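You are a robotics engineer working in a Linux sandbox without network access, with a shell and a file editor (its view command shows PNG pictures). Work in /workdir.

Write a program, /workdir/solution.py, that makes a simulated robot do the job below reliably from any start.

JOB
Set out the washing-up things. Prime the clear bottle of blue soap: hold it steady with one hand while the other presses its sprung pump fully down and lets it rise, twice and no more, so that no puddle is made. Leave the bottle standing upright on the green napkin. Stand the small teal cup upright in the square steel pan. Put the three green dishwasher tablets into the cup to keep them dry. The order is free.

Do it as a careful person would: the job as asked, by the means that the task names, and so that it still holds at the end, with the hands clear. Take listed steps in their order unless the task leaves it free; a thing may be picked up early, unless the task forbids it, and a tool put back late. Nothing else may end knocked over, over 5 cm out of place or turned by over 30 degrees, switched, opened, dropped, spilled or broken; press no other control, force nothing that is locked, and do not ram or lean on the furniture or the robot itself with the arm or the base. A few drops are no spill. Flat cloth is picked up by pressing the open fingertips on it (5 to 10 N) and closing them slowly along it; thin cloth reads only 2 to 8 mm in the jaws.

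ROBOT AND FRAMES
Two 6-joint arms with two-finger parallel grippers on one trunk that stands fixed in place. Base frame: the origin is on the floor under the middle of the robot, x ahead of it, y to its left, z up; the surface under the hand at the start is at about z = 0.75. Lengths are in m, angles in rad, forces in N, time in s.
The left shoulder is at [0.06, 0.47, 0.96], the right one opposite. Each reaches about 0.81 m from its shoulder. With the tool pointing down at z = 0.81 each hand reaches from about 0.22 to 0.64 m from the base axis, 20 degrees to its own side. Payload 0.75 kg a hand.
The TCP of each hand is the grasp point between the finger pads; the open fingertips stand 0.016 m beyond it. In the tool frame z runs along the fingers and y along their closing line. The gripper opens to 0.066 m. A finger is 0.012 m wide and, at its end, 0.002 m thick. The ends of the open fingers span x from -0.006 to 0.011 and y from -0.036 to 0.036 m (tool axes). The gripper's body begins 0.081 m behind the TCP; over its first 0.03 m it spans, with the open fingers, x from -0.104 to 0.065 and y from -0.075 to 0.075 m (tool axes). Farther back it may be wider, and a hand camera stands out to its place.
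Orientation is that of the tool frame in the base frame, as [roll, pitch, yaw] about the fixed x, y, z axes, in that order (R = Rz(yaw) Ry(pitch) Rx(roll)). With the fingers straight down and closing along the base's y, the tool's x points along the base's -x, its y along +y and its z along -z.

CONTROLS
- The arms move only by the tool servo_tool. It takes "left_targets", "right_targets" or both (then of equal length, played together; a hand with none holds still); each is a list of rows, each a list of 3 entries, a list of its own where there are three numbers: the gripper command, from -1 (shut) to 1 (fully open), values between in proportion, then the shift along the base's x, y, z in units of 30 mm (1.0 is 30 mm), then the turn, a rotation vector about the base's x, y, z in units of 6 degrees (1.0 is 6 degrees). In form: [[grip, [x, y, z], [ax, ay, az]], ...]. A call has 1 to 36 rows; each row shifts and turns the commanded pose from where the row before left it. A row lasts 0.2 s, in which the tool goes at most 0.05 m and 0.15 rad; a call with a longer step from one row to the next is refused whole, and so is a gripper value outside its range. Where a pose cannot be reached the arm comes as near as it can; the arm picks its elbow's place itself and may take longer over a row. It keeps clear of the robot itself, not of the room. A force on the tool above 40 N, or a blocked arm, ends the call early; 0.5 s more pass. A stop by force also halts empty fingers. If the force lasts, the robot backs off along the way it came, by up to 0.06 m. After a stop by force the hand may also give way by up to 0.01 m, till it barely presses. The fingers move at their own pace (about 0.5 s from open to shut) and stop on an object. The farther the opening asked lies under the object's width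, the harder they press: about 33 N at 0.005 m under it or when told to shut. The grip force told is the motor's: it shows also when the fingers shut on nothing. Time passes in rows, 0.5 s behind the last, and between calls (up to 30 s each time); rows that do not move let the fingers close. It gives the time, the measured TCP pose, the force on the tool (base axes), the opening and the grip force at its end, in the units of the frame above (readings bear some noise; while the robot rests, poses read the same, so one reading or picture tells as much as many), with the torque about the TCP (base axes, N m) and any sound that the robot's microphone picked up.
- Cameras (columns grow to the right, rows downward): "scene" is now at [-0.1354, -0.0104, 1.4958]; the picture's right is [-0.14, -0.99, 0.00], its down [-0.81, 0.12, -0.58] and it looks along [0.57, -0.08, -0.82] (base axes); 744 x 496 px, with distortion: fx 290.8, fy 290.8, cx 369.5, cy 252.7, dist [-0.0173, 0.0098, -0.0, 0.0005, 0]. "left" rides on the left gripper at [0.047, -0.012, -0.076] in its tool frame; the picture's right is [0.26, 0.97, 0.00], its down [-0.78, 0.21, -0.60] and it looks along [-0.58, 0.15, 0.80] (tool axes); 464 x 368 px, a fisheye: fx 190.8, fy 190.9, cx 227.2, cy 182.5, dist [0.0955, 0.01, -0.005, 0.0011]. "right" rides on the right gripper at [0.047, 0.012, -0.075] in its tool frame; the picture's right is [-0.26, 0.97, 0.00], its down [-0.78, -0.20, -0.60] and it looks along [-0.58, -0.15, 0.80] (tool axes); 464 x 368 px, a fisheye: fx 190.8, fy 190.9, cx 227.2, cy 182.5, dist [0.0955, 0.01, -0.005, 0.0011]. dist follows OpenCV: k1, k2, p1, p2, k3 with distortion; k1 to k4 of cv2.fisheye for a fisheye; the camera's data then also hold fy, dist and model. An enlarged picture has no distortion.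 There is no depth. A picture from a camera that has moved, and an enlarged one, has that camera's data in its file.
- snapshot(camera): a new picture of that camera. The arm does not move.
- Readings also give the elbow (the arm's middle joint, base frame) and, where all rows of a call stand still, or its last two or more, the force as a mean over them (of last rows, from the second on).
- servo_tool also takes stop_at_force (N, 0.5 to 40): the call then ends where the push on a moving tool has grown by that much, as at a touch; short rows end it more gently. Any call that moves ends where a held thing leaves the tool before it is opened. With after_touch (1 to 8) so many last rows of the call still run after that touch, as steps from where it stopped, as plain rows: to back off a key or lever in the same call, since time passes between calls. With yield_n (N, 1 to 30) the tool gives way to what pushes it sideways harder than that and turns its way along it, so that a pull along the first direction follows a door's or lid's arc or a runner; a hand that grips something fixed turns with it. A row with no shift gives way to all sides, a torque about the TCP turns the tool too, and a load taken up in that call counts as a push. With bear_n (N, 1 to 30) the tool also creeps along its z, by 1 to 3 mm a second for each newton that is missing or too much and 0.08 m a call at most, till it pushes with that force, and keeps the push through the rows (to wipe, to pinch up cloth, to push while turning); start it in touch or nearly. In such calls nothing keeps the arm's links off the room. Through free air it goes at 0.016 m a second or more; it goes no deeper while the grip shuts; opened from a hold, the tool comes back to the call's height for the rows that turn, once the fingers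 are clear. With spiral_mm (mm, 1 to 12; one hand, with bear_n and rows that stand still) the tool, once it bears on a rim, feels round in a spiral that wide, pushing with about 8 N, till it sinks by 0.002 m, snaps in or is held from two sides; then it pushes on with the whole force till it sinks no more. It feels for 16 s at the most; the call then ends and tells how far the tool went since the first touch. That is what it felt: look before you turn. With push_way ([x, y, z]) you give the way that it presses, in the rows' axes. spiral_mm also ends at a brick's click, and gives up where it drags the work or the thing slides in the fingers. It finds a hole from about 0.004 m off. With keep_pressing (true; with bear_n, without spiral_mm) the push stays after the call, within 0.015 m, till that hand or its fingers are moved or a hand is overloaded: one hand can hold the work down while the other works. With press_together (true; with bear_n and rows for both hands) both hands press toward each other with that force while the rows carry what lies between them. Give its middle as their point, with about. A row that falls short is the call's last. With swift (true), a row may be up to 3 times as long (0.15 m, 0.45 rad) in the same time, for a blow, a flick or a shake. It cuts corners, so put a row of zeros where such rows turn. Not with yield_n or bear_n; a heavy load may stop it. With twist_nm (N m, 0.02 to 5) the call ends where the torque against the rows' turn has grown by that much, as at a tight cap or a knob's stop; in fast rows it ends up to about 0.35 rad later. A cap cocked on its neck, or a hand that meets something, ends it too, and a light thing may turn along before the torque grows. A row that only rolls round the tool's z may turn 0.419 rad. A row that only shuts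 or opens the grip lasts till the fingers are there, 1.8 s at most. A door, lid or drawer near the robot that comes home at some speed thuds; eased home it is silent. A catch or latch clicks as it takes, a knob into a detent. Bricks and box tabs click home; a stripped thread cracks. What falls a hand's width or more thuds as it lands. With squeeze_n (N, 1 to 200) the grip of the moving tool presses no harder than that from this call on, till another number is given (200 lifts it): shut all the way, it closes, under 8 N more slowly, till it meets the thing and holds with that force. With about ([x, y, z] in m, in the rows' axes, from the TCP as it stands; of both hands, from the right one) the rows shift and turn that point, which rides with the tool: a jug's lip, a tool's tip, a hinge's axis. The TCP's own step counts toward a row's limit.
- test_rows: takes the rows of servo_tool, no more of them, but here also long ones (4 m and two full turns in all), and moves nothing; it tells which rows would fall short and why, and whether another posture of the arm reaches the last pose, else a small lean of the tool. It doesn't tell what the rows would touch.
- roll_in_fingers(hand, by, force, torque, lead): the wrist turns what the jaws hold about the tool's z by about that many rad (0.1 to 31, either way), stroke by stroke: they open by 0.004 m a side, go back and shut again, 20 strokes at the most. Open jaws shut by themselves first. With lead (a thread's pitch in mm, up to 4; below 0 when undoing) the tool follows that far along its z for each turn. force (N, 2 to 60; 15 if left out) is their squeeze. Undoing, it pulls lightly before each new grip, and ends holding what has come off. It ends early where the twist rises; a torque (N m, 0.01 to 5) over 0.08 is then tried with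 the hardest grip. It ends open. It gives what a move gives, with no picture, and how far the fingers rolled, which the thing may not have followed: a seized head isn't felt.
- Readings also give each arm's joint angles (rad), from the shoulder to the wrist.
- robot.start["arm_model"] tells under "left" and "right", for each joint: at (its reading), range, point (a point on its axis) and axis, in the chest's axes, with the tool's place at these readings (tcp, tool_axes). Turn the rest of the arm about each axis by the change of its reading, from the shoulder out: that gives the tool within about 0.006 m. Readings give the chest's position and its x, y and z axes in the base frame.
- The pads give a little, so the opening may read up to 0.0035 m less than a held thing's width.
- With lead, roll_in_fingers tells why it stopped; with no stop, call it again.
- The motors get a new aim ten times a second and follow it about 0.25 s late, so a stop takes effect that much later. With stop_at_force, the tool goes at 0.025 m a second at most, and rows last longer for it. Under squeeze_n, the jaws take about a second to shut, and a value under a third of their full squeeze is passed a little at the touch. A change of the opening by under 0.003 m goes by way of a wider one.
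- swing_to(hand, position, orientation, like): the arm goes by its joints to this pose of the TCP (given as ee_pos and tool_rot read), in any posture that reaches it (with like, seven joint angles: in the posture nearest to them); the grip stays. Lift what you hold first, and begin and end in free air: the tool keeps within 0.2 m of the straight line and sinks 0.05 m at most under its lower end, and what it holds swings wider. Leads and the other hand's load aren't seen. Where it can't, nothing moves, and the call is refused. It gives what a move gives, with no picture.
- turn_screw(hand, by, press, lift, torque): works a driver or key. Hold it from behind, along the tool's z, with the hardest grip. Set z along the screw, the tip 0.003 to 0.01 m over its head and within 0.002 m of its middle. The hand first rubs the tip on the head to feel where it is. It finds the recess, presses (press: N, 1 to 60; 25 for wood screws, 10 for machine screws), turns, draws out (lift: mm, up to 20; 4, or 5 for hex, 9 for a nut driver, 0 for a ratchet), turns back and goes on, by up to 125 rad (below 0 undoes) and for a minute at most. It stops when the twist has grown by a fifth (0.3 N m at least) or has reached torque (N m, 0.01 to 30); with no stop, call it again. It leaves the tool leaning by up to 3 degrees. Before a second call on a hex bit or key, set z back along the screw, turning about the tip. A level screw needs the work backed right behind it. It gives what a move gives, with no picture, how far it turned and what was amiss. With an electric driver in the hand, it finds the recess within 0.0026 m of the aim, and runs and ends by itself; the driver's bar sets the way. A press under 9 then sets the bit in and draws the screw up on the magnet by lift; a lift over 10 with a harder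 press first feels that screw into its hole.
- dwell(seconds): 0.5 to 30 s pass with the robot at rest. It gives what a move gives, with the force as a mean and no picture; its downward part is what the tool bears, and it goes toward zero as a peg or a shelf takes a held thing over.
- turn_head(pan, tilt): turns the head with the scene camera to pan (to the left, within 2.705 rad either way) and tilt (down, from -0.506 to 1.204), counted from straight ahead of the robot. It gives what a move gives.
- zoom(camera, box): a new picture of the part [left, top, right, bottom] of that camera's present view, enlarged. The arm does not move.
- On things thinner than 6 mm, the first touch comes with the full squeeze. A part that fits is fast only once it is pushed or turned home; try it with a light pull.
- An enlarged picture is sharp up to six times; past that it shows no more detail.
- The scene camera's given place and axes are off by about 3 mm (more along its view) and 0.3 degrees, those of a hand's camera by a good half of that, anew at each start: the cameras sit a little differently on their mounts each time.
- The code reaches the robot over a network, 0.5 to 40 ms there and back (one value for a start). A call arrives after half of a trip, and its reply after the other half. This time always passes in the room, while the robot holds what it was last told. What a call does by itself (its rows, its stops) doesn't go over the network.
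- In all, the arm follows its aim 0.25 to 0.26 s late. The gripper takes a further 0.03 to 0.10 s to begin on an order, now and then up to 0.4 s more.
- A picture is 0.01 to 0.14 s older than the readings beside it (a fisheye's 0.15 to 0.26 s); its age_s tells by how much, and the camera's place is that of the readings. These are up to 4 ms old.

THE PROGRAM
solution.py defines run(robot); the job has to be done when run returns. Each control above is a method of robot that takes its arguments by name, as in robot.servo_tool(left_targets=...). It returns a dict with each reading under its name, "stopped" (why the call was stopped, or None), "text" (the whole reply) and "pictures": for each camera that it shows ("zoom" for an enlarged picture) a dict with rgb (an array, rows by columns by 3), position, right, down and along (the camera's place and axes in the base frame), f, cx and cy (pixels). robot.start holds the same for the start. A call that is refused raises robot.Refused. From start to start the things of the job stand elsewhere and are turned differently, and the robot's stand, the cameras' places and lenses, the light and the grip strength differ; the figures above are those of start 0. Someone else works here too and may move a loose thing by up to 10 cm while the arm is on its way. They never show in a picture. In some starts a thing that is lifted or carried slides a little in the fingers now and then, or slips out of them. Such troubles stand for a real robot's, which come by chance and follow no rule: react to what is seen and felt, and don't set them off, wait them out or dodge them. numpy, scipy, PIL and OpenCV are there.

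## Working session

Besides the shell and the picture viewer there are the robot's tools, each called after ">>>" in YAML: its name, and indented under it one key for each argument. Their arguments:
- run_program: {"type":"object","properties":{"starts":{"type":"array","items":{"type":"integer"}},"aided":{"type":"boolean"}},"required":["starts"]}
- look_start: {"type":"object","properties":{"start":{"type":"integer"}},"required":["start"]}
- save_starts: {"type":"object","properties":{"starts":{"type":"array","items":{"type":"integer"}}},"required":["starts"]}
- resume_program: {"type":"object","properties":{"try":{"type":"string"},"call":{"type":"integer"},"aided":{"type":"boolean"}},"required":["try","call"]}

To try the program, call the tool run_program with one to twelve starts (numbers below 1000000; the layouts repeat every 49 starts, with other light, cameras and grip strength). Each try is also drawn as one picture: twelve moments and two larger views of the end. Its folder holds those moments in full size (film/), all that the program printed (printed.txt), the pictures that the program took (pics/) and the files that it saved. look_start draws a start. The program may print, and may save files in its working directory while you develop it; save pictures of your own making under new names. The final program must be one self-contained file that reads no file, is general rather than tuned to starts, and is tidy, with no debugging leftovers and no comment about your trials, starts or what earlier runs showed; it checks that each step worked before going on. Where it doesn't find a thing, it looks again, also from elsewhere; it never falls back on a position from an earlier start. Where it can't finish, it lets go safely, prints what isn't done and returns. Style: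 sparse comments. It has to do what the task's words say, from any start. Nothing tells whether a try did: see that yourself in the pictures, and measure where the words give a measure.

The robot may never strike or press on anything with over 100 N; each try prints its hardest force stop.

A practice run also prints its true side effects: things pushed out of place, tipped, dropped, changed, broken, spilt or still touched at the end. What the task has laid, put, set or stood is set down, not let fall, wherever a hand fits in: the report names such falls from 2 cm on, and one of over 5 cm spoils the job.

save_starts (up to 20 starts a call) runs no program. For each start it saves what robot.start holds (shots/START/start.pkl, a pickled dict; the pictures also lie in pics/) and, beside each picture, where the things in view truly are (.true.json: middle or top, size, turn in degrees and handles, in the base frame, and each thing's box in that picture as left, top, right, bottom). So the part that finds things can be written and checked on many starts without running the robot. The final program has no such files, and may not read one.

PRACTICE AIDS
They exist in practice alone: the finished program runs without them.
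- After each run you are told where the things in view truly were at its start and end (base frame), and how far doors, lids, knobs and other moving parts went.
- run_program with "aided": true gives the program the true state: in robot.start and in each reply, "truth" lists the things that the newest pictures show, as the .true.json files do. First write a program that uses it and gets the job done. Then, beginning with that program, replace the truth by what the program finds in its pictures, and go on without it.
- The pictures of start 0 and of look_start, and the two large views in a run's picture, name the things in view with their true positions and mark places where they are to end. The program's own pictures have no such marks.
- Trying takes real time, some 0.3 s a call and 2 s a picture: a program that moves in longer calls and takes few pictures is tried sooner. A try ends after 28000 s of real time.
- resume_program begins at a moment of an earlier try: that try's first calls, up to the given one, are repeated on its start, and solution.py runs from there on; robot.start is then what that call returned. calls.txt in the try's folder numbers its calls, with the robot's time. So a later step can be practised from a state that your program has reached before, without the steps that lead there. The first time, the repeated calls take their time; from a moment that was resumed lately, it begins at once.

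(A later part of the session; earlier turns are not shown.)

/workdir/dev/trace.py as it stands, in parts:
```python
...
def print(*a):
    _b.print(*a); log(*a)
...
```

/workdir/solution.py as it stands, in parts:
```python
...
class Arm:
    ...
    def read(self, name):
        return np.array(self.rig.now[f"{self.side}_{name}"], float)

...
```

>>> run_program:
  starts: [5060,5061,5062,5063,5064,5065,5066,5067,5068,5069,5070,5071]

```text
start 5060: the program ran to its end; ended at 250 s after 248 calls; force stops 0; side effects: none; picture: runs/114_start5060/film.png
truly, at the start (base frame, m): hand soap bottle middle [0.5, 0.0, 0.828], turned 180.0 degrees; hand soap pump middle [0.5, 0.004, 0.928], slid to -0.0 (shut 0.0, open 0.013); green napkin middle [0.57, -0.21, 0.75], its own corners [[0.697, -0.041, 0.75], [0.4, -0.083, 0.75], [0.442, -0.379, 0.75], [0.739, -0.338, 0.75]], 100% lying open; brush cup middle [0.45, 0.3, 0.788], turned 180.0 degrees; cakepan top [0.6, 0.19, 0.754], turned -180.0 degrees; dishwasher tablet middle [0.419, 0.112, 0.758], turned 170.0 degrees; dishwasher tablet middle [0.318, 0.052, 0.758], turned 35.0 degrees; dishwasher tablet middle [0.353, 0.116, 0.758], turned 93.0 degrees; bunch of keys middle [0.45, -0.23, 0.754], turned -150.0 degrees
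truly, at the end (base frame, m): hand soap bottle middle [0.577, -0.217, 0.829], turned 109.0 degrees; hand soap pump middle [0.581, -0.216, 0.929], slid to -0.0 (shut 0.0, open 0.013); green napkin middle [0.569, -0.209, 0.75], its own corners [[0.698, -0.041, 0.75], [0.402, -0.082, 0.75], [0.441, -0.378, 0.75], [0.737, -0.337, 0.75]], 100% lying open; brush cup middle [0.558, 0.218, 0.792], turned 179.0 degrees; cakepan top [0.6, 0.19, 0.754], turned 180.0 degrees; dishwasher tablet middle [0.557, 0.216, 0.782], turned 153.0 degrees; dishwasher tablet middle [0.558, 0.219, 0.766], turned 157.0 degrees; dishwasher tablet middle [0.562, 0.216, 0.798], turned 153.0 degrees; bunch of keys middle [0.45, -0.23, 0.754], turned -151.0 degrees
truly, parts that move: hand soap pump slides from 0 (shut) to 13 (open) mm: -0 at the start, -0 to 13 on the way, -0 at the end
Done.

start 5061: the program ran to its end; ended at 259 s after 256 calls; force stops 0; side effects: none; picture: runs/114_start5061/film.png
truly, at the start (base frame, m): hand soap bottle middle [0.476, -0.044, 0.828], turned 7.0 degrees; hand soap pump middle [0.476, -0.048, 0.928], slid to -0.0 (shut 0.0, open 0.013); green napkin middle [0.57, -0.26, 0.75], its own corners [[0.697, -0.091, 0.75], [0.4, -0.133, 0.75], [0.442, -0.43, 0.75], [0.739, -0.388, 0.75]], 100% lying open; brush cup middle [0.45, 0.25, 0.788], turned 180.0 degrees; cakepan top [0.6, 0.14, 0.754], turned 180.0 degrees; dishwasher tablet middle [0.393, 0.127, 0.758], turned -110.0 degrees; dishwasher tablet middle [0.34, -0.042, 0.758], turned 36.0 degrees; dishwasher tablet middle [0.339, 0.088, 0.758], turned 138.0 degrees; bunch of keys middle [0.45, -0.28, 0.754], turned -150.0 degrees
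truly, at the end (base frame, m): hand soap bottle middle [0.576, -0.265, 0.829], turned -28.0 degrees; hand soap pump middle [0.574, -0.268, 0.929], slid to -0.0 (shut 0.0, open 0.013); green napkin middle [0.569, -0.26, 0.75], its own corners [[0.697, -0.091, 0.75], [0.4, -0.133, 0.75], [0.442, -0.43, 0.75], [0.739, -0.388, 0.75]], 100% lying open; brush cup middle [0.568, 0.16, 0.792], turned -132.0 degrees; cakepan top [0.6, 0.14, 0.754], turned 180.0 degrees; dishwasher tablet middle [0.568, 0.161, 0.766], turned 32.0 degrees; dishwasher tablet middle [0.571, 0.162, 0.798], turned 39.0 degrees; dishwasher tablet middle [0.569, 0.162, 0.782], turned -148.0 degrees; bunch of keys middle [0.45, -0.28, 0.754], turned -150.0 degrees
truly, parts that move: hand soap pump slides from 0 (shut) to 13 (open) mm: -0 at the start, -0 to 13 on the way, -0 at the end
Looking again: the tablet is not where it was.
Done.

start 5062: the program ran to its end; ended at 293 s after 281 calls; force stops 0; side effects: none; picture: runs/114_start5062/film.png
truly, at the start (base frame, m): hand soap bottle middle [0.559, -0.034, 0.828], turned -167.0 degrees; hand soap pump middle [0.558, -0.03, 0.928], slid to -0.0 (shut 0.0, open 0.013); green napkin middle [0.52, -0.26, 0.75], its own corners [[0.647, -0.091, 0.75], [0.35, -0.133, 0.75], [0.392, -0.43, 0.75], [0.689, -0.388, 0.75]], 100% lying open; brush cup middle [0.4, 0.25, 0.788], turned 180.0 degrees; cakepan top [0.55, 0.14, 0.754], turned 180.0 degrees; dishwasher tablet middle [0.337, 0.07, 0.758], turned -171.0 degrees; dishwasher tablet middle [0.287, 0.011, 0.758], turned -82.0 degrees; dishwasher tablet middle [0.363, -0.012, 0.758], turned -176.0 degrees; bunch of keys middle [0.4, -0.28, 0.754], turned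 -150.0 degrees; cake pan middle [0.55, 0.14, 0.772], turned 180.0 degrees
truly, at the end (base frame, m): hand soap bottle middle [0.521, -0.268, 0.829], turned 109.0 degrees; hand soap pump middle [0.525, -0.266, 0.929], slid to -0.0 (shut 0.0, open 0.013); green napkin middle [0.52, -0.26, 0.75], its own corners [[0.647, -0.091, 0.75], [0.35, -0.133, 0.75], [0.392, -0.429, 0.75], [0.689, -0.388, 0.75]], 100% lying open; brush cup middle [0.513, 0.168, 0.792], turned -176.0 degrees; cakepan top [0.55, 0.14, 0.754], turned 180.0 degrees; dishwasher tablet middle [0.515, 0.171, 0.766], turned 148.0 degrees; dishwasher tablet middle [0.515, 0.172, 0.782], turned -33.0 degrees; dishwasher tablet middle [0.518, 0.166, 0.798], turned -30.0 degrees; bunch of keys middle [0.4, -0.28, 0.754], turned -150.0 degrees
truly, parts that move: hand soap pump slides from 0 (shut) to 13 (open) mm: -0 at the start, -0 to 13 on the way, -0 at the end
Done.

start 5063: the program ran to its end; ended at 285 s after 272 calls; force stops 0; side effects: none; picture: runs/114_start5063/film.png
truly, at the start (base frame, m): hand soap bottle middle [0.583, 0.059, 0.828], turned 178.0 degrees; hand soap pump middle [0.583, 0.063, 0.928], slid to -0.0 (shut 0.0, open 0.013); green napkin middle [0.52, -0.16, 0.75], its own corners [[0.647, 0.009, 0.75], [0.35, -0.033, 0.75], [0.392, -0.329, 0.75], [0.689, -0.288, 0.75]], 100% lying open; brush cup middle [0.4, 0.35, 0.788], turned 180.0 degrees; cakepan top [0.55, 0.24, 0.754], turned -180.0 degrees; dishwasher tablet middle [0.335, 0.228, 0.758], turned -85.0 degrees; dishwasher tablet middle [0.244, 0.117, 0.758], turned -74.0 degrees; dishwasher tablet middle [0.336, 0.082, 0.758], turned 96.0 degrees; bunch of keys middle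 [0.4, -0.18, 0.754], turned -150.0 degrees
truly, at the end (base frame, m): hand soap bottle middle [0.53, -0.161, 0.829], turned 109.0 degrees; hand soap pump middle [0.534, -0.16, 0.929], slid to -0.0 (shut 0.0, open 0.013); green napkin middle [0.52, -0.16, 0.75], its own corners [[0.647, 0.009, 0.75], [0.35, -0.033, 0.75], [0.392, -0.329, 0.75], [0.689, -0.288, 0.75]], 100% lying open; brush cup middle [0.55, 0.243, 0.792], turned -178.0 degrees; cakepan top [0.55, 0.24, 0.754], turned 180.0 degrees; dishwasher tablet middle [0.548, 0.242, 0.798], turned -38.0 degrees; dishwasher tablet middle [0.549, 0.241, 0.766], turned -34.0 degrees; dishwasher tablet middle [0.548, 0.243, 0.782], turned 167.0 degrees; bunch of keys middle [0.4, -0.18, 0.754], turned -150.0 degrees
truly, parts that move: hand soap pump slides from 0 (shut) to 13 (open) mm: -0 at the start, -0 to 13 on the way, -0 at the end
Done.

start 5064: the program ran to its end; ended at 251 s after 245 calls; force stops 0; side effects: none; picture: runs/114_start5064/film.png
truly, at the start (base frame, m): hand soap bottle middle [0.478, -0.038, 0.828], turned -94.0 degrees; hand soap pump middle [0.474, -0.038, 0.928], slid to -0.0 (shut 0.0, open 0.013); green napkin middle [0.57, -0.26, 0.75], its own corners [[0.697, -0.091, 0.75], [0.4, -0.133, 0.75], [0.442, -0.43, 0.75], [0.739, -0.388, 0.75]], 100% lying open; brush cup middle [0.45, 0.25, 0.788], turned 180.0 degrees; cakepan top [0.6, 0.14, 0.754], turned 180.0 degrees; dishwasher tablet middle [0.325, 0.123, 0.758], turned -61.0 degrees; dishwasher tablet middle [0.34, 0.048, 0.758], turned -27.0 degrees; dishwasher tablet middle [0.389, -0.011, 0.758], turned -78.0 degrees; bunch of keys middle [0.45, -0.28, 0.754], turned -150.0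 degrees
truly, at the end (base frame, m): hand soap bottle middle [0.572, -0.264, 0.829], turned -10.0 degrees; hand soap pump middle [0.571, -0.268, 0.929], slid to -0.0 (shut 0.0, open 0.013); green napkin middle [0.569, -0.26, 0.75], its own corners [[0.697, -0.091, 0.75], [0.4, -0.133, 0.75], [0.442, -0.429, 0.75], [0.739, -0.388, 0.75]], 100% lying open; brush cup middle [0.56, 0.172, 0.792], turned -175.0 degrees; cakepan top [0.6, 0.14, 0.754], turned 180.0 degrees; dishwasher tablet middle [0.558, 0.173, 0.782], turned -12.0 degrees; dishwasher tablet middle [0.559, 0.173, 0.766], turned -11.0 degrees; dishwasher tablet middle [0.56, 0.176, 0.798], turned 12.0 degrees; bunch of keys middle [0.45, -0.28, 0.754], turned -150.0 degrees
truly, parts that move: hand soap pump slides from 0 (shut) to 13 (open) mm: -0 at the start, -0 to 13 on the way, -0 at the end
Looking again: the tablet is not where it was.
Done.

start 5065: the program ran to its end; ended at 244 s after 252 calls; force stops 0; side effects: none; picture: runs/114_start5065/film.png
truly, at the start (base frame, m): hand soap bottle middle [0.498, -0.028, 0.828], turned 23.0 degrees; hand soap pump middle [0.5, -0.032, 0.928], slid to -0.0 (shut 0.0, open 0.013); green napkin middle [0.52, -0.26, 0.75], its own corners [[0.647, -0.091, 0.75], [0.35, -0.133, 0.75], [0.392, -0.43, 0.75], [0.689, -0.388, 0.75]], 100% lying open; brush cup middle [0.4, 0.25, 0.788], turned 180.0 degrees; cakepan top [0.55, 0.14, 0.754], turned 180.0 degrees; dishwasher tablet middle [0.402, 0.144, 0.758], turned 33.0 degrees; dishwasher tablet middle [0.326, 0.112, 0.758], turned 177.0 degrees; dishwasher tablet middle [0.377, -0.011, 0.758], turned -178.0 degrees; bunch of keys middle [0.4, -0.28, 0.754], turned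 -150.0 degrees
truly, at the end (base frame, m): hand soap bottle middle [0.519, -0.257, 0.829], turned 12.0 degrees; hand soap pump middle [0.52, -0.26, 0.929], slid to -0.0 (shut 0.0, open 0.013); green napkin middle [0.519, -0.26, 0.75], its own corners [[0.647, -0.091, 0.75], [0.35, -0.133, 0.75], [0.392, -0.429, 0.75], [0.689, -0.388, 0.75]], 100% lying open; brush cup middle [0.517, 0.154, 0.792], turned -178.0 degrees; cakepan top [0.55, 0.14, 0.754], turned 180.0 degrees; dishwasher tablet middle [0.515, 0.157, 0.782], turned 143.0 degrees; dishwasher tablet middle [0.52, 0.154, 0.766], turned 142.0 degrees; dishwasher tablet middle [0.516, 0.151, 0.798], turned -59.0 degrees; bunch of keys middle [0.4, -0.28, 0.754], turned -150.0 degrees
truly, parts that move: hand soap pump slides from 0 (shut) to 13 (open) mm: -0 at the start, -0 to 13 on the way, -0 at the end
Done.

start 5066: the program ran to its end; ended at 283 s after 266 calls; force stops 0; side effects: none; picture: runs/114_start5066/film.png
truly, at the start (base frame, m): hand soap bottle middle [0.453, -0.027, 0.828], turned 83.0 degrees; hand soap pump middle [0.457, -0.027, 0.928], slid to -0.0 (shut 0.0, open 0.013); green napkin middle [0.52, -0.26, 0.75], its own corners [[0.647, -0.091, 0.75], [0.35, -0.133, 0.75], [0.392, -0.429, 0.75], [0.689, -0.388, 0.75]], 100% lying open; brush cup middle [0.4, 0.25, 0.788], turned 180.0 degrees; cakepan top [0.55, 0.14, 0.754], turned -180.0 degrees; dishwasher tablet middle [0.337, 0.14, 0.758], turned -84.0 degrees; dishwasher tablet middle [0.339, 0.062, 0.758], turned -103.0 degrees; dishwasher tablet middle [0.354, -0.019, 0.758], turned -55.0 degrees; bunch of keys middle [0.4, -0.28, 0.754], turned -150.0 degrees; cake pan middle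 [0.55, 0.14, 0.772], turned -180.0 degrees
truly, at the end (base frame, m): hand soap bottle middle [0.526, -0.263, 0.829], turned 88.0 degrees; hand soap pump middle [0.53, -0.263, 0.929], slid to -0.0 (shut 0.0, open 0.013); green napkin middle [0.52, -0.26, 0.75], its own corners [[0.647, -0.091, 0.75], [0.35, -0.133, 0.75], [0.392, -0.429, 0.75], [0.689, -0.388, 0.75]], 100% lying open; brush cup middle [0.524, 0.163, 0.792], turned 172.0 degrees; cakepan top [0.55, 0.14, 0.754], turned 180.0 degrees; dishwasher tablet middle [0.525, 0.16, 0.766], turned -52.0 degrees; dishwasher tablet middle [0.525, 0.16, 0.782], turned -55.0 degrees; dishwasher tablet middle [0.527, 0.159, 0.798], turned -46.0 degrees; bunch of keys middle [0.4, -0.28, 0.754], turned -150.0 degrees
truly, parts that move: hand soap pump slides from 0 (shut) to 13 (open) mm: -0 at the start, -0 to 13 on the way, -0 at the end
Done.

start 5067: the program ran to its end; ended at 274 s after 284 calls; force stops 0; side effects: none; picture: runs/114_start5067/film.png
truly, at the start (base frame, m): hand soap bottle middle [0.467, 0.037, 0.828], turned 90.0 degrees; hand soap pump middle [0.471, 0.037, 0.928], slid to -0.0 (shut 0.0, open 0.013); green napkin middle [0.52, -0.21, 0.75], its own corners [[0.647, -0.041, 0.75], [0.35, -0.083, 0.75], [0.392, -0.379, 0.75], [0.689, -0.338, 0.75]], 100% lying open; brush cup middle [0.4, 0.3, 0.788], turned 180.0 degrees; cakepan top [0.55, 0.19, 0.754], turned -180.0 degrees; dishwasher tablet middle [0.413, 0.173, 0.758], turned 35.0 degrees; dishwasher tablet middle [0.371, -0.015, 0.758], turned -79.0 degrees; dishwasher tablet middle [0.35, 0.054, 0.758], turned 40.0 degrees; bunch of keys middle [0.4, -0.23, 0.754], turned -150.0 degrees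; cake pan middle [0.55, 0.19, 0.772], turned -180.0 degrees
truly, at the end (base frame, m): hand soap bottle middle [0.517, -0.214, 0.829], turned 9.0 degrees; hand soap pump middle [0.518, -0.218, 0.929], slid to -0.0 (shut 0.0, open 0.013); green napkin middle [0.52, -0.21, 0.75], its own corners [[0.647, -0.041, 0.75], [0.35, -0.083, 0.75], [0.392, -0.379, 0.75], [0.689, -0.338, 0.75]], 100% lying open; brush cup middle [0.533, 0.205, 0.792], turned -176.0 degrees; cakepan top [0.55, 0.19, 0.754], turned 180.0 degrees; dishwasher tablet middle [0.537, 0.202, 0.798], turned 143.0 degrees; dishwasher tablet middle [0.535, 0.206, 0.782], turned 10.0 degrees; dishwasher tablet middle [0.532, 0.206, 0.766], turned 171.0 degrees; bunch of keys middle [0.4, -0.23, 0.754], turned -150.0 degrees
truly, parts that move: hand soap pump slides from 0 (shut) to 13 (open) mm: -0 at the start, -0 to 13 on the way, -0 at the end
Done.

start 5068: the program ran to its end; ended at 268 s after 267 calls; force stops 0; side effects: none; picture: runs/114_start5068/film.png
truly, at the start (base frame, m): hand soap bottle middle [0.483, -0.035, 0.828], turned -89.0 degrees; hand soap pump middle [0.479, -0.035, 0.928], slid to -0.0 (shut 0.0, open 0.013); green napkin middle [0.52, -0.26, 0.75], its own corners [[0.647, -0.091, 0.75], [0.35, -0.133, 0.75], [0.392, -0.43, 0.75], [0.689, -0.388, 0.75]], 100% lying open; brush cup middle [0.4, 0.25, 0.788], turned 180.0 degrees; cakepan top [0.55, 0.14, 0.754], turned 180.0 degrees; dishwasher tablet middle [0.363, 0.14, 0.758], turned 86.0 degrees; dishwasher tablet middle [0.333, 0.066, 0.758], turned 32.0 degrees; dishwasher tablet middle [0.389, 0.025, 0.758], turned 169.0 degrees; cake pan middle [0.55, 0.14, 0.772], turned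 180.0 degrees; bunch of keys middle [0.4, -0.28, 0.754], turned -150.0 degrees
truly, at the end (base frame, m): hand soap bottle middle [0.52, -0.255, 0.829], turned 12.0 degrees; hand soap pump middle [0.521, -0.259, 0.929], slid to -0.0 (shut 0.0, open 0.013); green napkin middle [0.519, -0.26, 0.75], its own corners [[0.647, -0.091, 0.75], [0.35, -0.133, 0.75], [0.392, -0.43, 0.75], [0.689, -0.388, 0.75]], 100% lying open; brush cup middle [0.52, 0.159, 0.792], turned 180.0 degrees; cakepan top [0.55, 0.14, 0.754], turned 180.0 degrees; dishwasher tablet middle [0.517, 0.159, 0.766], turned 143.0 degrees; dishwasher tablet middle [0.519, 0.158, 0.782], turned 102.0 degrees; dishwasher tablet middle [0.523, 0.158, 0.798], turned 138.0 degrees; bunch of keys middle [0.4, -0.28, 0.754], turned -150.0 degrees
truly, parts that move: hand soap pump slides from 0 (shut) to 13 (open) mm: -0 at the start, -0 to 13 on the way, -0 at the end
Done.

start 5069: the program ran to its end; ended at 247 s after 244 calls; force stops 0; side effects: none; picture: runs/114_start5069/film.png
truly, at the start (base frame, m): hand soap bottle middle [0.543, 0.01, 0.828], turned -5.0 degrees; hand soap pump middle [0.543, 0.006, 0.928], slid to -0.0 (shut 0.0, open 0.013); green napkin middle [0.52, -0.21, 0.75], its own corners [[0.647, -0.041, 0.75], [0.35, -0.083, 0.75], [0.392, -0.38, 0.75], [0.689, -0.338, 0.75]], 100% lying open; brush cup middle [0.4, 0.3, 0.788], turned 180.0 degrees; cakepan top [0.55, 0.19, 0.754], turned 180.0 degrees; dishwasher tablet middle [0.417, 0.158, 0.758], turned 67.0 degrees; dishwasher tablet middle [0.314, 0.154, 0.758], turned 38.0 degrees; dishwasher tablet middle [0.321, 0.076, 0.758], turned -99.0 degrees; bunch of keys middle [0.4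, -0.23, 0.754], turned -150.0 degrees; cake pan middle [0.55, 0.19, 0.772], turned 180.0 degrees
truly, at the end (base frame, m): hand soap bottle middle [0.531, -0.215, 0.829], turned 10.0 degrees; hand soap pump middle [0.531, -0.219, 0.929], slid to -0.0 (shut 0.0, open 0.013); green napkin middle [0.52, -0.21, 0.75], its own corners [[0.647, -0.041, 0.75], [0.35, -0.083, 0.75], [0.392, -0.379, 0.75], [0.689, -0.338, 0.75]], 100% lying open; brush cup middle [0.534, 0.203, 0.792], turned -178.0 degrees; cakepan top [0.55, 0.19, 0.754], turned 180.0 degrees; dishwasher tablet middle [0.531, 0.205, 0.792], turned -174.0 degrees; dishwasher tablet middle [0.547, 0.201, 0.792], turned 173.0 degrees; dishwasher tablet middle [0.533, 0.203, 0.766], turned -12.0 degrees; bunch of keys middle [0.4, -0.23, 0.754], turned -150.0 degrees
truly, parts that move: hand soap pump slides from 0 (shut) to 13 (open) mm: -0 at the start, -0 to 13 on the way, -0 at the end
Done.

start 5070: the program ran to its end; ended at 277 s after 270 calls; force stops 0; side effects: none; picture: runs/114_start5070/film.png
truly, at the start (base frame, m): hand soap bottle middle [0.393, -0.034, 0.828], turned 93.0 degrees; hand soap pump middle [0.397, -0.034, 0.928], slid to -0.0 (shut 0.0, open 0.013); green napkin middle [0.52, -0.26, 0.75], its own corners [[0.647, -0.091, 0.75], [0.35, -0.133, 0.75], [0.392, -0.43, 0.75], [0.689, -0.388, 0.75]], 100% lying open; brush cup middle [0.4, 0.25, 0.788], turned 180.0 degrees; cakepan top [0.55, 0.14, 0.754], turned 180.0 degrees; dishwasher tablet middle [0.37, 0.14, 0.758], turned -102.0 degrees; dishwasher tablet middle [0.292, 0.032, 0.758], turned -121.0 degrees; dishwasher tablet middle [0.409, 0.065, 0.758], turned -57.0 degrees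; bunch of keys middle [0.4, -0.28, 0.754], turned -150.0 degrees; cake pan middle [0.55, 0.14, 0.772], turned 180.0 degrees
truly, at the end (base frame, m): hand soap bottle middle [0.518, -0.266, 0.829], turned 90.0 degrees; hand soap pump middle [0.522, -0.266, 0.929], slid to -0.0 (shut 0.0, open 0.013); green napkin middle [0.519, -0.26, 0.75], its own corners [[0.647, -0.091, 0.75], [0.35, -0.133, 0.75], [0.392, -0.429, 0.75], [0.689, -0.388, 0.75]], 100% lying open; brush cup middle [0.51, 0.172, 0.792], turned -177.0 degrees; cakepan top [0.55, 0.14, 0.754], turned 180.0 degrees; dishwasher tablet middle [0.508, 0.173, 0.766], turned 147.0 degrees; dishwasher tablet middle [0.506, 0.173, 0.782], turned 150.0 degrees; dishwasher tablet middle [0.507, 0.173, 0.798], turned -26.0 degrees; bunch of keys middle [0.4, -0.28, 0.754], turned -150.0 degrees
truly, parts that move: hand soap pump slides from 0 (shut) to 13 (open) mm: -0 at the start, -0 to 13 on the way, -0 at the end
Looking again: the tablet is not where it was.
Looking again: the cup is not in the fingers.
Done.

start 5071: the program ran to its end; ended at 236 s after 233 calls; force stops 0; side effects: none; picture: runs/114_start5071/film.png
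truly, at the start (base frame, m): hand soap bottle middle [0.478, 0.032, 0.828], turned 87.0 degrees; hand soap pump middle [0.482, 0.032, 0.928], slid to -0.0 (shut 0.0, open 0.013); green napkin middle [0.57, -0.21, 0.75], its own corners [[0.697, -0.041, 0.75], [0.4, -0.083, 0.75], [0.442, -0.38, 0.75], [0.739, -0.338, 0.75]], 100% lying open; brush cup middle [0.45, 0.3, 0.788], turned 180.0 degrees; cakepan top [0.6, 0.19, 0.754], turned 180.0 degrees; dishwasher tablet middle [0.335, 0.196, 0.758], turned 83.0 degrees; dishwasher tablet middle [0.297, 0.024, 0.758], turned 116.0 degrees; dishwasher tablet middle [0.35, 0.095, 0.758], turned -42.0 degrees; bunch of keys middle [0.45, -0.23, 0.754], turned -150.0 degrees
truly, at the end (base frame, m): hand soap bottle middle [0.573, -0.216, 0.829], turned -11.0 degrees; hand soap pump middle [0.572, -0.22, 0.929], slid to -0.0 (shut 0.0, open 0.013); green napkin middle [0.569, -0.21, 0.75], its own corners [[0.697, -0.041, 0.75], [0.4, -0.083, 0.75], [0.442, -0.379, 0.75], [0.739, -0.338, 0.75]], 100% lying open; brush cup middle [0.558, 0.213, 0.792], turned -173.0 degrees; cakepan top [0.6, 0.19, 0.754], turned 180.0 degrees; dishwasher tablet middle [0.556, 0.215, 0.782], turned 151.0 degrees; dishwasher tablet middle [0.561, 0.21, 0.798], turned 149.0 degrees; dishwasher tablet middle [0.559, 0.215, 0.766], turned -14.0 degrees; bunch of keys middle [0.45, -0.23, 0.754], turned -150.0 degrees
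truly, parts that move: hand soap pump slides from 0 (shut) to 13 (open) mm: -0 at the start, -0 to 13 on the way, -0 at the end
Done.
```

>>> run_program:
  starts: [5072,5073,5074,5075,5076,5077,5078,5079,5080,5081,5082,5083]

```text
start 5072: the program ran to its end; ended at 281 s after 269 calls; force stops 0; side effects: none; picture: runs/115_start5072/film.png
truly, at the start (base frame, m): hand soap bottle middle [0.431, 0.033, 0.828], turned -92.0 degrees; hand soap pump middle [0.427, 0.033, 0.928], slid to -0.0 (shut 0.0, open 0.013); green napkin middle [0.52, -0.21, 0.75], its own corners [[0.647, -0.041, 0.75], [0.35, -0.083, 0.75], [0.392, -0.38, 0.75], [0.689, -0.338, 0.75]], 100% lying open; brush cup middle [0.4, 0.3, 0.788], turned 180.0 degrees; cakepan top [0.55, 0.19, 0.754], turned 180.0 degrees; dishwasher tablet middle [0.33, 0.093, 0.758], turned -27.0 degrees; dishwasher tablet middle [0.26, 0.143, 0.758], turned -127.0 degrees; dishwasher tablet middle [0.345, 0.166, 0.758], turned 82.0 degrees; bunch of keys middle [0.4, -0.23, 0.754], turned -150.0 degrees
truly, at the end (base frame, m): hand soap bottle middle [0.515, -0.206, 0.829], turned 12.0 degrees; hand soap pump middle [0.516, -0.21, 0.929], slid to -0.0 (shut 0.0, open 0.013); green napkin middle [0.52, -0.21, 0.75], its own corners [[0.647, -0.041, 0.75], [0.35, -0.083, 0.75], [0.392, -0.379, 0.75], [0.689, -0.338, 0.75]], 100% lying open; brush cup middle [0.545, 0.188, 0.792], turned 168.0 degrees; cakepan top [0.55, 0.19, 0.754], turned 180.0 degrees; dishwasher tablet middle [0.545, 0.186, 0.782], turned -36.0 degrees; dishwasher tablet middle [0.548, 0.188, 0.798], turned -45.0 degrees; dishwasher tablet middle [0.545, 0.186, 0.766], turned 139.0 degrees;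 bunch of keys middle [0.4, -0.23, 0.754], turned -150.0 degrees
truly, parts that move: hand soap pump slides from 0 (shut) to 13 (open) mm: -0 at the start, -0 to 13 on the way, -0 at the end
Done.

start 5073: the program ran to its end; ended at 323 s after 288 calls; force stops 0; side effects: none; picture: runs/115_start5073/film.png
truly, at the start (base frame, m): hand soap bottle middle [0.385, -0.003, 0.828], turned 60.0 degrees; hand soap pump middle [0.388, -0.005, 0.928], slid to -0.0 (shut 0.0, open 0.013); green napkin middle [0.57, -0.26, 0.75], its own corners [[0.697, -0.091, 0.75], [0.4, -0.133, 0.75], [0.442, -0.43, 0.75], [0.739, -0.388, 0.75]], 100% lying open; brush cup middle [0.45, 0.25, 0.788], turned 180.0 degrees; cakepan top [0.6, 0.14, 0.754], turned 180.0 degrees; dishwasher tablet middle [0.464, 0.133, 0.758], turned 122.0 degrees; dishwasher tablet middle [0.415, 0.086, 0.758], turned -87.0 degrees; dishwasher tablet middle [0.544, 0.007, 0.758], turned -87.0 degrees; bunch of keys middle [0.45, -0.28, 0.754], turned -150.0 degrees
truly, at the end (base frame, m): hand soap bottle middle [0.575, -0.258, 0.829], turned -10.0 degrees; hand soap pump middle [0.574, -0.262, 0.929], slid to -0.0 (shut 0.0, open 0.013); green napkin middle [0.569, -0.26, 0.75], its own corners [[0.697, -0.091, 0.75], [0.4, -0.133, 0.75], [0.442, -0.429, 0.75], [0.739, -0.388, 0.75]], 100% lying open; brush cup middle [0.568, 0.162, 0.792], turned -137.0 degrees; cakepan top [0.6, 0.14, 0.754], turned 180.0 degrees; dishwasher tablet middle [0.566, 0.166, 0.782], turned 16.0 degrees; dishwasher tablet middle [0.567, 0.164, 0.766], turned -159.0 degrees; dishwasher tablet middle [0.571, 0.166, 0.798], turned 45.0 degrees; bunch of keys middle [0.45, -0.28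, 0.754], turned -150.0 degrees
truly, parts that move: hand soap pump slides from 0 (shut) to 13 (open) mm: -0 at the start, -0 to 13 on the way, -0 at the end
Looking again: the tablet is not where it was.
Done.

start 5074: the program ran to its end; ended at 299 s after 275 calls; force stops 0; side effects: none; picture: runs/115_start5074/film.png
truly, at the start (base frame, m): hand soap bottle middle [0.527, 0.064, 0.828], turned 173.0 degrees; hand soap pump middle [0.528, 0.068, 0.928], slid to -0.0 (shut 0.0, open 0.013); green napkin middle [0.52, -0.16, 0.75], its own corners [[0.647, 0.009, 0.75], [0.35, -0.033, 0.75], [0.392, -0.329, 0.75], [0.689, -0.288, 0.75]], 100% lying open; brush cup middle [0.4, 0.35, 0.788], turned 180.0 degrees; cakepan top [0.55, 0.24, 0.754], turned -180.0 degrees; dishwasher tablet middle [0.415, 0.232, 0.758], turned -28.0 degrees; dishwasher tablet middle [0.267, 0.114, 0.758], turned 49.0 degrees; dishwasher tablet middle [0.346, 0.109, 0.758], turned -130.0 degrees; cake pan middle [0.55, 0.24, 0.772], turned -180.0 degrees
truly, at the end (base frame, m): hand soap bottle middle [0.523, -0.159, 0.829], turned 90.0 degrees; hand soap pump middle [0.527, -0.159, 0.929], slid to -0.0 (shut 0.0, open 0.013); green napkin middle [0.52, -0.16, 0.75], its own corners [[0.647, 0.009, 0.75], [0.35, -0.033, 0.75], [0.392, -0.329, 0.75], [0.689, -0.288, 0.75]], 100% lying open; brush cup middle [0.551, 0.251, 0.792], turned -172.0 degrees; cakepan top [0.55, 0.24, 0.754], turned 180.0 degrees; dishwasher tablet middle [0.551, 0.253, 0.798], turned 6.0 degrees; dishwasher tablet middle [0.552, 0.252, 0.766], turned 173.0 degrees; dishwasher tablet middle [0.549, 0.253, 0.782], turned 2.0 degrees; bunch of keys middle [0.4,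 -0.18, 0.754], turned -150.0 degrees
truly, parts that move: hand soap pump slides from 0 (shut) to 13 (open) mm: -0 at the start, -0 to 13 on the way, -0 at the end
Done.

start 5075: the program ran to its end; ended at 250 s after 243 calls; force stops 0; side effects: none; picture: runs/115_start5075/film.png
truly, at the start (base frame, m): hand soap bottle middle [0.484, 0.02, 0.828], turned 165.0 degrees; hand soap pump middle [0.485, 0.024, 0.928], slid to -0.0 (shut 0.0, open 0.013); green napkin middle [0.57, -0.21, 0.75], its own corners [[0.697, -0.041, 0.75], [0.4, -0.083, 0.75], [0.442, -0.38, 0.75], [0.739, -0.338, 0.75]], 100% lying open; brush cup middle [0.45, 0.3, 0.788], turned 180.0 degrees; cakepan top [0.6, 0.19, 0.754], turned 180.0 degrees; dishwasher tablet middle [0.394, 0.18, 0.758], turned -166.0 degrees; dishwasher tablet middle [0.299, 0.062, 0.758], turned 90.0 degrees; dishwasher tablet middle [0.401, 0.049, 0.758], turned 56.0 degrees; bunch of keys middle [0.45, -0.23, 0.754], turned -150.0 degrees; cake pan middle [0.6, 0.19, 0.772], turned 180.0 degrees
truly, at the end (base frame, m): hand soap bottle middle [0.564, -0.212, 0.829], turned 110.0 degrees; hand soap pump middle [0.568, -0.21, 0.929], slid to -0.0 (shut 0.0, open 0.013); green napkin middle [0.57, -0.21, 0.75], its own corners [[0.698, -0.041, 0.75], [0.401, -0.084, 0.75], [0.442, -0.379, 0.75], [0.739, -0.338, 0.75]], 100% lying open; brush cup middle [0.56, 0.224, 0.792], turned -167.0 degrees; cakepan top [0.6, 0.19, 0.754], turned 180.0 degrees; dishwasher tablet middle [0.561, 0.228, 0.782], turned 177.0 degrees; dishwasher tablet middle [0.561, 0.226, 0.766], turned 174.0 degrees; dishwasher tablet middle [0.564, 0.224, 0.798], turned -9.0 degrees; bunch of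 keys middle [0.45, -0.23, 0.754], turned -150.0 degrees
truly, parts that move: hand soap pump slides from 0 (shut) to 13 (open) mm: -0 at the start, -0 to 13 on the way, -0 at the end
Done.

start 5076: the program ran to its end; ended at 241 s after 237 calls; force stops 0; side effects: none; picture: runs/115_start5076/film.png
truly, at the start (base frame, m): hand soap bottle middle [0.428, -0.035, 0.828], turned -48.0 degrees; hand soap pump middle [0.425, -0.038, 0.928], slid to -0.0 (shut 0.0, open 0.013); green napkin middle [0.52, -0.26, 0.75], its own corners [[0.647, -0.091, 0.75], [0.35, -0.133, 0.75], [0.392, -0.43, 0.75], [0.689, -0.388, 0.75]], 100% lying open; brush cup middle [0.4, 0.25, 0.788], turned 180.0 degrees; cakepan top [0.55, 0.14, 0.754], turned 180.0 degrees; dishwasher tablet middle [0.281, 0.107, 0.758], turned -91.0 degrees; dishwasher tablet middle [0.298, -0.024, 0.758], turned -160.0 degrees; dishwasher tablet middle [0.402, 0.055, 0.758], turned 61.0 degrees; cake pan middle [0.55, 0.14, 0.772], turned 180.0 degrees; bunch of keys middle [0.4, -0.28, 0.754], turned -150.0 degrees
truly, at the end (base frame, m): hand soap bottle middle [0.519, -0.264, 0.829], turned 10.0 degrees; hand soap pump middle [0.52, -0.268, 0.929], slid to -0.0 (shut 0.0, open 0.013); green napkin middle [0.519, -0.26, 0.75], its own corners [[0.645, -0.089, 0.75], [0.35, -0.133, 0.75], [0.392, -0.43, 0.75], [0.689, -0.386, 0.75]], 100% lying open; brush cup middle [0.51, 0.164, 0.792], turned 167.0 degrees; cakepan top [0.55, 0.14, 0.754], turned 180.0 degrees; dishwasher tablet middle [0.507, 0.163, 0.766], turned -57.0 degrees; dishwasher tablet middle [0.507, 0.163, 0.782], turned -56.0 degrees; dishwasher tablet middle [0.506, 0.163, 0.798], turned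 -60.0 degrees; bunch of keys middle [0.4, -0.28, 0.754], turned -150.0 degrees
truly, parts that move: hand soap pump slides from 0 (shut) to 13 (open) mm: -0 at the start, -0 to 13 on the way, -0 at the end
Done.

start 5077: the program ran to its end; ended at 310 s after 294 calls; force stops 0; side effects: none; picture: runs/115_start5077/film.png
truly, at the start (base frame, m): hand soap bottle middle [0.574, 0.014, 0.828], turned -120.0 degrees; hand soap pump middle [0.571, 0.016, 0.928], slid to -0.0 (shut 0.0, open 0.013); green napkin middle [0.57, -0.21, 0.75], its own corners [[0.697, -0.041, 0.75], [0.4, -0.083, 0.75], [0.442, -0.379, 0.75], [0.739, -0.338, 0.75]], 100% lying open; brush cup middle [0.45, 0.3, 0.788], turned 180.0 degrees; cakepan top [0.6, 0.19, 0.754], turned -180.0 degrees; dishwasher tablet middle [0.362, 0.18, 0.758], turned 125.0 degrees; dishwasher tablet middle [0.27, 0.126, 0.758], turned 85.0 degrees; dishwasher tablet middle [0.406, 0.073, 0.758], turned -119.0 degrees; cake pan middle [0.6, 0.19, 0.772], turned -180.0 degrees
truly, at the end (base frame, m): hand soap bottle middle [0.572, -0.211, 0.829], turned -9.0 degrees; hand soap pump middle [0.571, -0.215, 0.929], slid to -0.0 (shut 0.0, open 0.013); green napkin middle [0.57, -0.21, 0.75], its own corners [[0.697, -0.041, 0.75], [0.403, -0.084, 0.75], [0.442, -0.379, 0.75], [0.739, -0.338, 0.75]], 100% lying open; brush cup middle [0.557, 0.211, 0.792], turned 178.0 degrees; cakepan top [0.6, 0.19, 0.754], turned -180.0 degrees; dishwasher tablet middle [0.556, 0.211, 0.798], turned 151.0 degrees; dishwasher tablet middle [0.557, 0.211, 0.782], turned 146.0 degrees; dishwasher tablet middle [0.558, 0.21, 0.766], turned 153.0 degrees; bunch of keys middle [0.45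, -0.23, 0.754], turned -150.0 degrees
truly, parts that move: hand soap pump slides from 0 (shut) to 13 (open) mm: -0 at the start, -0 to 13 on the way, -0 at the end
Looking again: the tablet is not where it was.
Done.

start 5078: the program ran to its end; ended at 243 s after 239 calls; force stops 0; side effects: none; picture: runs/115_start5078/film.png
truly, at the start (base frame, m): hand soap bottle middle [0.469, -0.045, 0.828], turned -98.0 degrees; hand soap pump middle [0.465, -0.044, 0.928], slid to -0.0 (shut 0.0, open 0.013); green napkin middle [0.57, -0.26, 0.75], its own corners [[0.697, -0.091, 0.75], [0.4, -0.133, 0.75], [0.442, -0.429, 0.75], [0.739, -0.388, 0.75]], 100% lying open; brush cup middle [0.45, 0.25, 0.788], turned 180.0 degrees; cakepan top [0.6, 0.14, 0.754], turned -180.0 degrees; dishwasher tablet middle [0.409, 0.135, 0.758], turned -169.0 degrees; dishwasher tablet middle [0.321, 0.049, 0.758], turned 51.0 degrees; dishwasher tablet middle [0.339, 0.102, 0.758], turned -18.0 degrees; bunch of keys middle [0.45, -0.28, 0.754], turned -150.0 degrees
truly, at the end (base frame, m): hand soap bottle middle [0.576, -0.259, 0.829], turned -31.0 degrees; hand soap pump middle [0.574, -0.262, 0.929], slid to -0.0 (shut 0.0, open 0.013); green napkin middle [0.57, -0.26, 0.75], its own corners [[0.697, -0.091, 0.75], [0.4, -0.133, 0.75], [0.442, -0.429, 0.75], [0.739, -0.388, 0.75]], 100% lying open; brush cup middle [0.564, 0.156, 0.792], turned -131.0 degrees; cakepan top [0.6, 0.14, 0.754], turned 180.0 degrees; dishwasher tablet middle [0.563, 0.158, 0.766], turned -143.0 degrees; dishwasher tablet middle [0.561, 0.157, 0.782], turned -155.0 degrees; dishwasher tablet middle [0.561, 0.159, 0.798], turned 30.0 degrees; bunch of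 keys middle [0.45, -0.28, 0.754], turned -150.0 degrees
truly, parts that move: hand soap pump slides from 0 (shut) to 13 (open) mm: -0 at the start, -0 to 13 on the way, -0 at the end
Done.

start 5079: the program ran to its end; ended at 296 s after 278 calls; force stops 1, the hardest at 40 N; side effects: none; picture: runs/115_start5079/film.png
truly, at the start (base frame, m): hand soap bottle middle [0.553, 0.022, 0.828], turned -65.0 degrees; hand soap pump middle [0.549, 0.02, 0.928], slid to -0.0 (shut 0.0, open 0.013); green napkin middle [0.52, -0.21, 0.75], its own corners [[0.647, -0.041, 0.75], [0.35, -0.083, 0.75], [0.392, -0.38, 0.75], [0.689, -0.338, 0.75]], 100% lying open; brush cup middle [0.4, 0.3, 0.788], turned 180.0 degrees; cakepan top [0.55, 0.19, 0.754], turned 180.0 degrees; dishwasher tablet middle [0.365, 0.179, 0.758], turned -96.0 degrees; dishwasher tablet middle [0.256, 0.115, 0.758], turned -26.0 degrees; dishwasher tablet middle [0.365, 0.058, 0.758], turned -86.0 degrees
truly, at the end (base frame, m): hand soap bottle middle [0.513, -0.208, 0.829], turned 10.0 degrees; hand soap pump middle [0.513, -0.212, 0.929], slid to -0.0 (shut 0.0, open 0.013); green napkin middle [0.52, -0.211, 0.75], its own corners [[0.648, -0.042, 0.75], [0.351, -0.085, 0.75], [0.392, -0.38, 0.75], [0.688, -0.339, 0.75]], 100% lying open; brush cup middle [0.544, 0.192, 0.792], turned 174.0 degrees; cakepan top [0.55, 0.19, 0.754], turned 180.0 degrees; dishwasher tablet middle [0.542, 0.19, 0.782], turned -41.0 degrees; dishwasher tablet middle [0.544, 0.192, 0.766], turned -63.0 degrees; dishwasher tablet middle [0.545, 0.188, 0.798], turned -34.0 degrees; bunch of keys middle [0.4, -0.23, 0.754], turned -150.0 degrees
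truly, parts that move: hand soap pump slides from 0 (shut) to 13 (open) mm: -0 at the start, -0 to 13 on the way, -0 at the end
Looking again: the right arm was stopped: stopped in row 5 (right hand): the force on the tool passed its limit at 40 N (the readings are from after the stop); the commanded pose is now the measured one.
Done.

start 5080: the program ran to its end; ended at 252 s after 243 calls; force stops 0; side effects: none; picture: runs/115_start5080/film.png
truly, at the start (base frame, m): hand soap bottle middle [0.541, -0.036, 0.828], turned 12.0 degrees; hand soap pump middle [0.542, -0.04, 0.928], slid to -0.0 (shut 0.0, open 0.013); green napkin middle [0.62, -0.26, 0.75], its own corners [[0.747, -0.091, 0.75], [0.45, -0.133, 0.75], [0.492, -0.43, 0.75], [0.789, -0.388, 0.75]], 100% lying open; brush cup middle [0.5, 0.25, 0.788], turned 180.0 degrees; cakepan top [0.65, 0.14, 0.754], turned 180.0 degrees; dishwasher tablet middle [0.389, 0.075, 0.758], turned 105.0 degrees; dishwasher tablet middle [0.317, 0.034, 0.758], turned 152.0 degrees; dishwasher tablet middle [0.446, 0.008, 0.758], turned -177.0 degrees
truly, at the end (base frame, m): hand soap bottle middle [0.622, -0.274, 0.829], turned -49.0 degrees; hand soap pump middle [0.619, -0.277, 0.929], slid to -0.0 (shut 0.0, open 0.013); green napkin middle [0.62, -0.26, 0.75], its own corners [[0.747, -0.091, 0.75], [0.451, -0.134, 0.75], [0.492, -0.43, 0.75], [0.789, -0.388, 0.75]], 100% lying open; brush cup middle [0.606, 0.168, 0.792], turned -158.0 degrees; cakepan top [0.65, 0.14, 0.754], turned 180.0 degrees; dishwasher tablet middle [0.607, 0.169, 0.782], turned -177.0 degrees; dishwasher tablet middle [0.607, 0.169, 0.766], turned 180.0 degrees; dishwasher tablet middle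 [0.607, 0.172, 0.798], turned -176.0 degrees; bunch of keys middle [0.5, -0.28, 0.754], turned -150.0 degrees
truly, parts that move: hand soap pump slides from 0 (shut) to 13 (open) mm: -0 at the start, -0 to 13 on the way, -0 at the end
Done.

start 5081: the program ran to its end; ended at 244 s after 242 calls; force stops 0; side effects: none; picture: runs/115_start5081/film.png
truly, at the start (base frame, m): hand soap bottle middle [0.449, -0.016, 0.828], turned 92.0 degrees; hand soap pump middle [0.453, -0.016, 0.928], slid to -0.0 (shut 0.0, open 0.013); green napkin middle [0.57, -0.26, 0.75], its own corners [[0.697, -0.091, 0.75], [0.4, -0.133, 0.75], [0.442, -0.429, 0.75], [0.739, -0.388, 0.75]], 100% lying open; brush cup middle [0.45, 0.25, 0.788], turned 180.0 degrees; cakepan top [0.6, 0.14, 0.754], turned -180.0 degrees; dishwasher tablet middle [0.395, 0.062, 0.758], turned 132.0 degrees; dishwasher tablet middle [0.326, 0.102, 0.758], turned 129.0 degrees; dishwasher tablet middle [0.363, -0.006, 0.758], turned -116.0 degrees; bunch of keys middle [0.45, -0.28, 0.754], turned -150.0 degrees
truly, at the end (base frame, m): hand soap bottle middle [0.574, -0.254, 0.829], turned 91.0 degrees; hand soap pump middle [0.578, -0.253, 0.929], slid to -0.0 (shut 0.0, open 0.013); green napkin middle [0.57, -0.26, 0.75], its own corners [[0.697, -0.091, 0.75], [0.4, -0.133, 0.75], [0.442, -0.429, 0.75], [0.739, -0.388, 0.75]], 100% lying open; brush cup middle [0.568, 0.154, 0.792], turned -133.0 degrees; cakepan top [0.6, 0.14, 0.754], turned 180.0 degrees; dishwasher tablet middle [0.567, 0.156, 0.782], turned -145.0 degrees; dishwasher tablet middle [0.569, 0.156, 0.766], turned -147.0 degrees; dishwasher tablet middle [0.566, 0.158, 0.798], turned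 -153.0 degrees; bunch of keys middle [0.45, -0.28, 0.754], turned -150.0 degrees
truly, parts that move: hand soap pump slides from 0 (shut) to 13 (open) mm: -0 at the start, -0 to 13 on the way, -0 at the end
Done.

start 5082: the program ran to its end; ended at 242 s after 242 calls; force stops 0; side effects: none; picture: runs/115_start5082/film.png
truly, at the start (base frame, m): hand soap bottle middle [0.367, -0.011, 0.828], turned 163.0 degrees; hand soap pump middle [0.368, -0.007, 0.928], slid to -0.0 (shut 0.0, open 0.013); green napkin middle [0.57, -0.26, 0.75], its own corners [[0.697, -0.091, 0.75], [0.4, -0.133, 0.75], [0.442, -0.429, 0.75], [0.739, -0.388, 0.75]], 100% lying open; brush cup middle [0.45, 0.25, 0.788], turned 180.0 degrees; cakepan top [0.6, 0.14, 0.754], turned -180.0 degrees; dishwasher tablet middle [0.425, 0.135, 0.758], turned 60.0 degrees; dishwasher tablet middle [0.275, 0.058, 0.758], turned 5.0 degrees; dishwasher tablet middle [0.448, 0.063, 0.758], turned 102.0 degrees; bunch of keys middle [0.45, -0.28, 0.754], turned -150.0 degrees
truly, at the end (base frame, m): hand soap bottle middle [0.564, -0.267, 0.829], turned 89.0 degrees; hand soap pump middle [0.568, -0.267, 0.929], slid to -0.0 (shut 0.0, open 0.013); green napkin middle [0.57, -0.26, 0.75], its own corners [[0.697, -0.09, 0.75], [0.408, -0.133, 0.75], [0.442, -0.429, 0.75], [0.739, -0.387, 0.75]], 100% lying open; brush cup middle [0.567, 0.16, 0.792], turned -126.0 degrees; cakepan top [0.6, 0.14, 0.754], turned 180.0 degrees; dishwasher tablet middle [0.565, 0.161, 0.782], turned -115.0 degrees; dishwasher tablet middle [0.564, 0.163, 0.766], turned 52.0 degrees; dishwasher tablet middle [0.565, 0.162, 0.798], turned -78.0 degrees; bunch of keys middle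 [0.45, -0.28, 0.754], turned -150.0 degrees
truly, parts that move: hand soap pump slides from 0 (shut) to 13 (open) mm: -0 at the start, -0 to 13 on the way, -0 at the end
Done.

start 5083: the program ran to its end; ended at 331 s after 326 calls; force stops 0; side effects: none; picture: runs/115_start5083/film.png
truly, at the start (base frame, m): hand soap bottle middle [0.378, 0.039, 0.828], turned -168.0 degrees; hand soap pump middle [0.377, 0.043, 0.928], slid to -0.0 (shut 0.0, open 0.013); green napkin middle [0.52, -0.21, 0.75], its own corners [[0.647, -0.041, 0.75], [0.35, -0.083, 0.75], [0.392, -0.379, 0.75], [0.689, -0.338, 0.75]], 100% lying open; brush cup middle [0.4, 0.3, 0.788], turned 180.0 degrees; cakepan top [0.55, 0.19, 0.754], turned -180.0 degrees; dishwasher tablet middle [0.311, 0.127, 0.758], turned -151.0 degrees; dishwasher tablet middle [0.366, 0.165, 0.758], turned 178.0 degrees; dishwasher tablet middle [0.417, 0.176, 0.758], turned -101.0 degrees; cake pan middle [0.55, 0.19, 0.772], turned -180.0 degrees
truly, at the end (base frame, m): hand soap bottle middle [0.513, -0.214, 0.829], turned 88.0 degrees; hand soap pump middle [0.517, -0.214, 0.929], slid to -0.0 (shut 0.0, open 0.013); green napkin middle [0.52, -0.21, 0.75], its own corners [[0.647, -0.041, 0.75], [0.35, -0.083, 0.75], [0.392, -0.379, 0.75], [0.689, -0.338, 0.75]], 100% lying open; brush cup middle [0.55, 0.198, 0.792], turned -170.0 degrees; cakepan top [0.55, 0.19, 0.754], turned -180.0 degrees; dishwasher tablet middle [0.551, 0.196, 0.782], turned -177.0 degrees; dishwasher tablet middle [0.549, 0.199, 0.766], turned 171.0 degrees; dishwasher tablet middle [0.548, 0.197, 0.798], turned -1.0 degrees; bunch of keys middle [0.4, -0.23, 0.754], turned -150.0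 degrees
truly, parts that move: hand soap pump slides from 0 (shut) to 13 (open) mm: -0 at the start, -0 to 13 on the way, -0 at the end
Looking again: the tablet is not where it was.
Looking again: the cup is not in the fingers.
Done.
```

>>> run_program:
  starts: [5084]

```text
start 5084: the program ran to its end; ended at 198 s after 160 calls; force stops 0; side effects: none; picture: runs/116_start5084/film.png
truly, at the start (base frame, m): hand soap bottle middle [0.586, -0.04, 0.828], turned -105.0 degrees; hand soap pump middle [0.582, -0.039, 0.928], slid to -0.0 (shut 0.0, open 0.013); green napkin middle [0.62, -0.26, 0.75], its own corners [[0.747, -0.091, 0.75], [0.45, -0.133, 0.75], [0.492, -0.43, 0.75], [0.789, -0.388, 0.75]], 100% lying open; brush cup middle [0.5, 0.25, 0.788], turned 180.0 degrees; cakepan top [0.65, 0.14, 0.754], turned 180.0 degrees; dishwasher tablet middle [0.464, 0.058, 0.758], turned -135.0 degrees; dishwasher tablet middle [0.325, 0.028, 0.758], turned -3.0 degrees; dishwasher tablet middle [0.424, -0.003, 0.758], turned -160.0 degrees
truly, at the end (base frame, m): hand soap bottle middle [0.586, -0.04, 0.828], turned -105.0 degrees; hand soap pump middle [0.582, -0.039, 0.928], slid to -0.0 (shut 0.0, open 0.013); green napkin middle [0.62, -0.26, 0.75], its own corners [[0.747, -0.091, 0.75], [0.45, -0.133, 0.75], [0.492, -0.43, 0.75], [0.789, -0.388, 0.75]], 100% lying open; brush cup middle [0.612, 0.156, 0.792], turned -174.0 degrees; cakepan top [0.65, 0.14, 0.754], turned 180.0 degrees; dishwasher tablet middle [0.609, 0.154, 0.766], turned 146.0 degrees; dishwasher tablet middle [0.611, 0.161, 0.782], turned 11.0 degrees; dishwasher tablet middle [0.612, 0.159, 0.798], turned -43.0 degrees; bunch of keys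 middle [0.5, -0.28, 0.754], turned -150.0 degrees
truly, parts that move: hand soap pump slides from 0 (shut) to 13 (open) mm: -0 at the start, -0 to -0 on the way, -0 at the end
Looking again: the tablet is not where it was.
Not done: the pump was pressed 0 of 2 times; the bottle does not stand on the napkin.
```

```bash
cd /workdir; cmp solution.py dev/final_112.py && echo same; awk 'length>120' solution.py; grep -n "open(\|truth\|pickle\|imwrite\|TODO" solution.py; python - <<'EOF'
import ast,re
s=open('solution.py').read(); t=ast.parse(s)
names=set()
for n in ast.walk(t):
    if isinstance(n,(ast.FunctionDef,ast.ClassDef)): names.add(n.name)
    if isinstance(n,ast.alias): names.add(n.asname or n.name)
for n in t.body:
    if isinstance(n,ast.Assign):
        for x in ast.walk(n.targets[0]):
            if isinstance(x,ast.Name): names.add(x.id)
print('unused:',[n for n in names if len(re.findall(r'\b'+re.escape(n)+r'\b',s))<2])
EOF
cat runs/11[2-6]_start*/printed.txt | cut -c1-130 | sort | uniq -c; for r in 112_start5041 112_start5044 115_start5079; do echo $r; grep -c . runs/$r/calls.txt; done
```

```text
same
unused: []
     48 Done.
      1 Looking again: the bottle is not held.
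      2 Looking again: the cup is not in the fingers.
      1 Looking again: the left arm was stopped: stopped in row 1 (left hand): the held thing left the tool; the commanded pose is now the
      1 Looking again: the left arm was stopped: stopped in row 5 (left hand): the held thing left the tool; the commanded pose is now the
      1 Looking again: the right arm was stopped: stopped in row 5 (right hand): the force on the tool passed its limit at 40 N (the readi
     14 Looking again: the tablet is not where it was.
      1 Not done: the pump was pressed 0 of 2 times; the bottle does not stand on the napkin.
112_start5041
340
112_start5044
290
115_start5079
278
```

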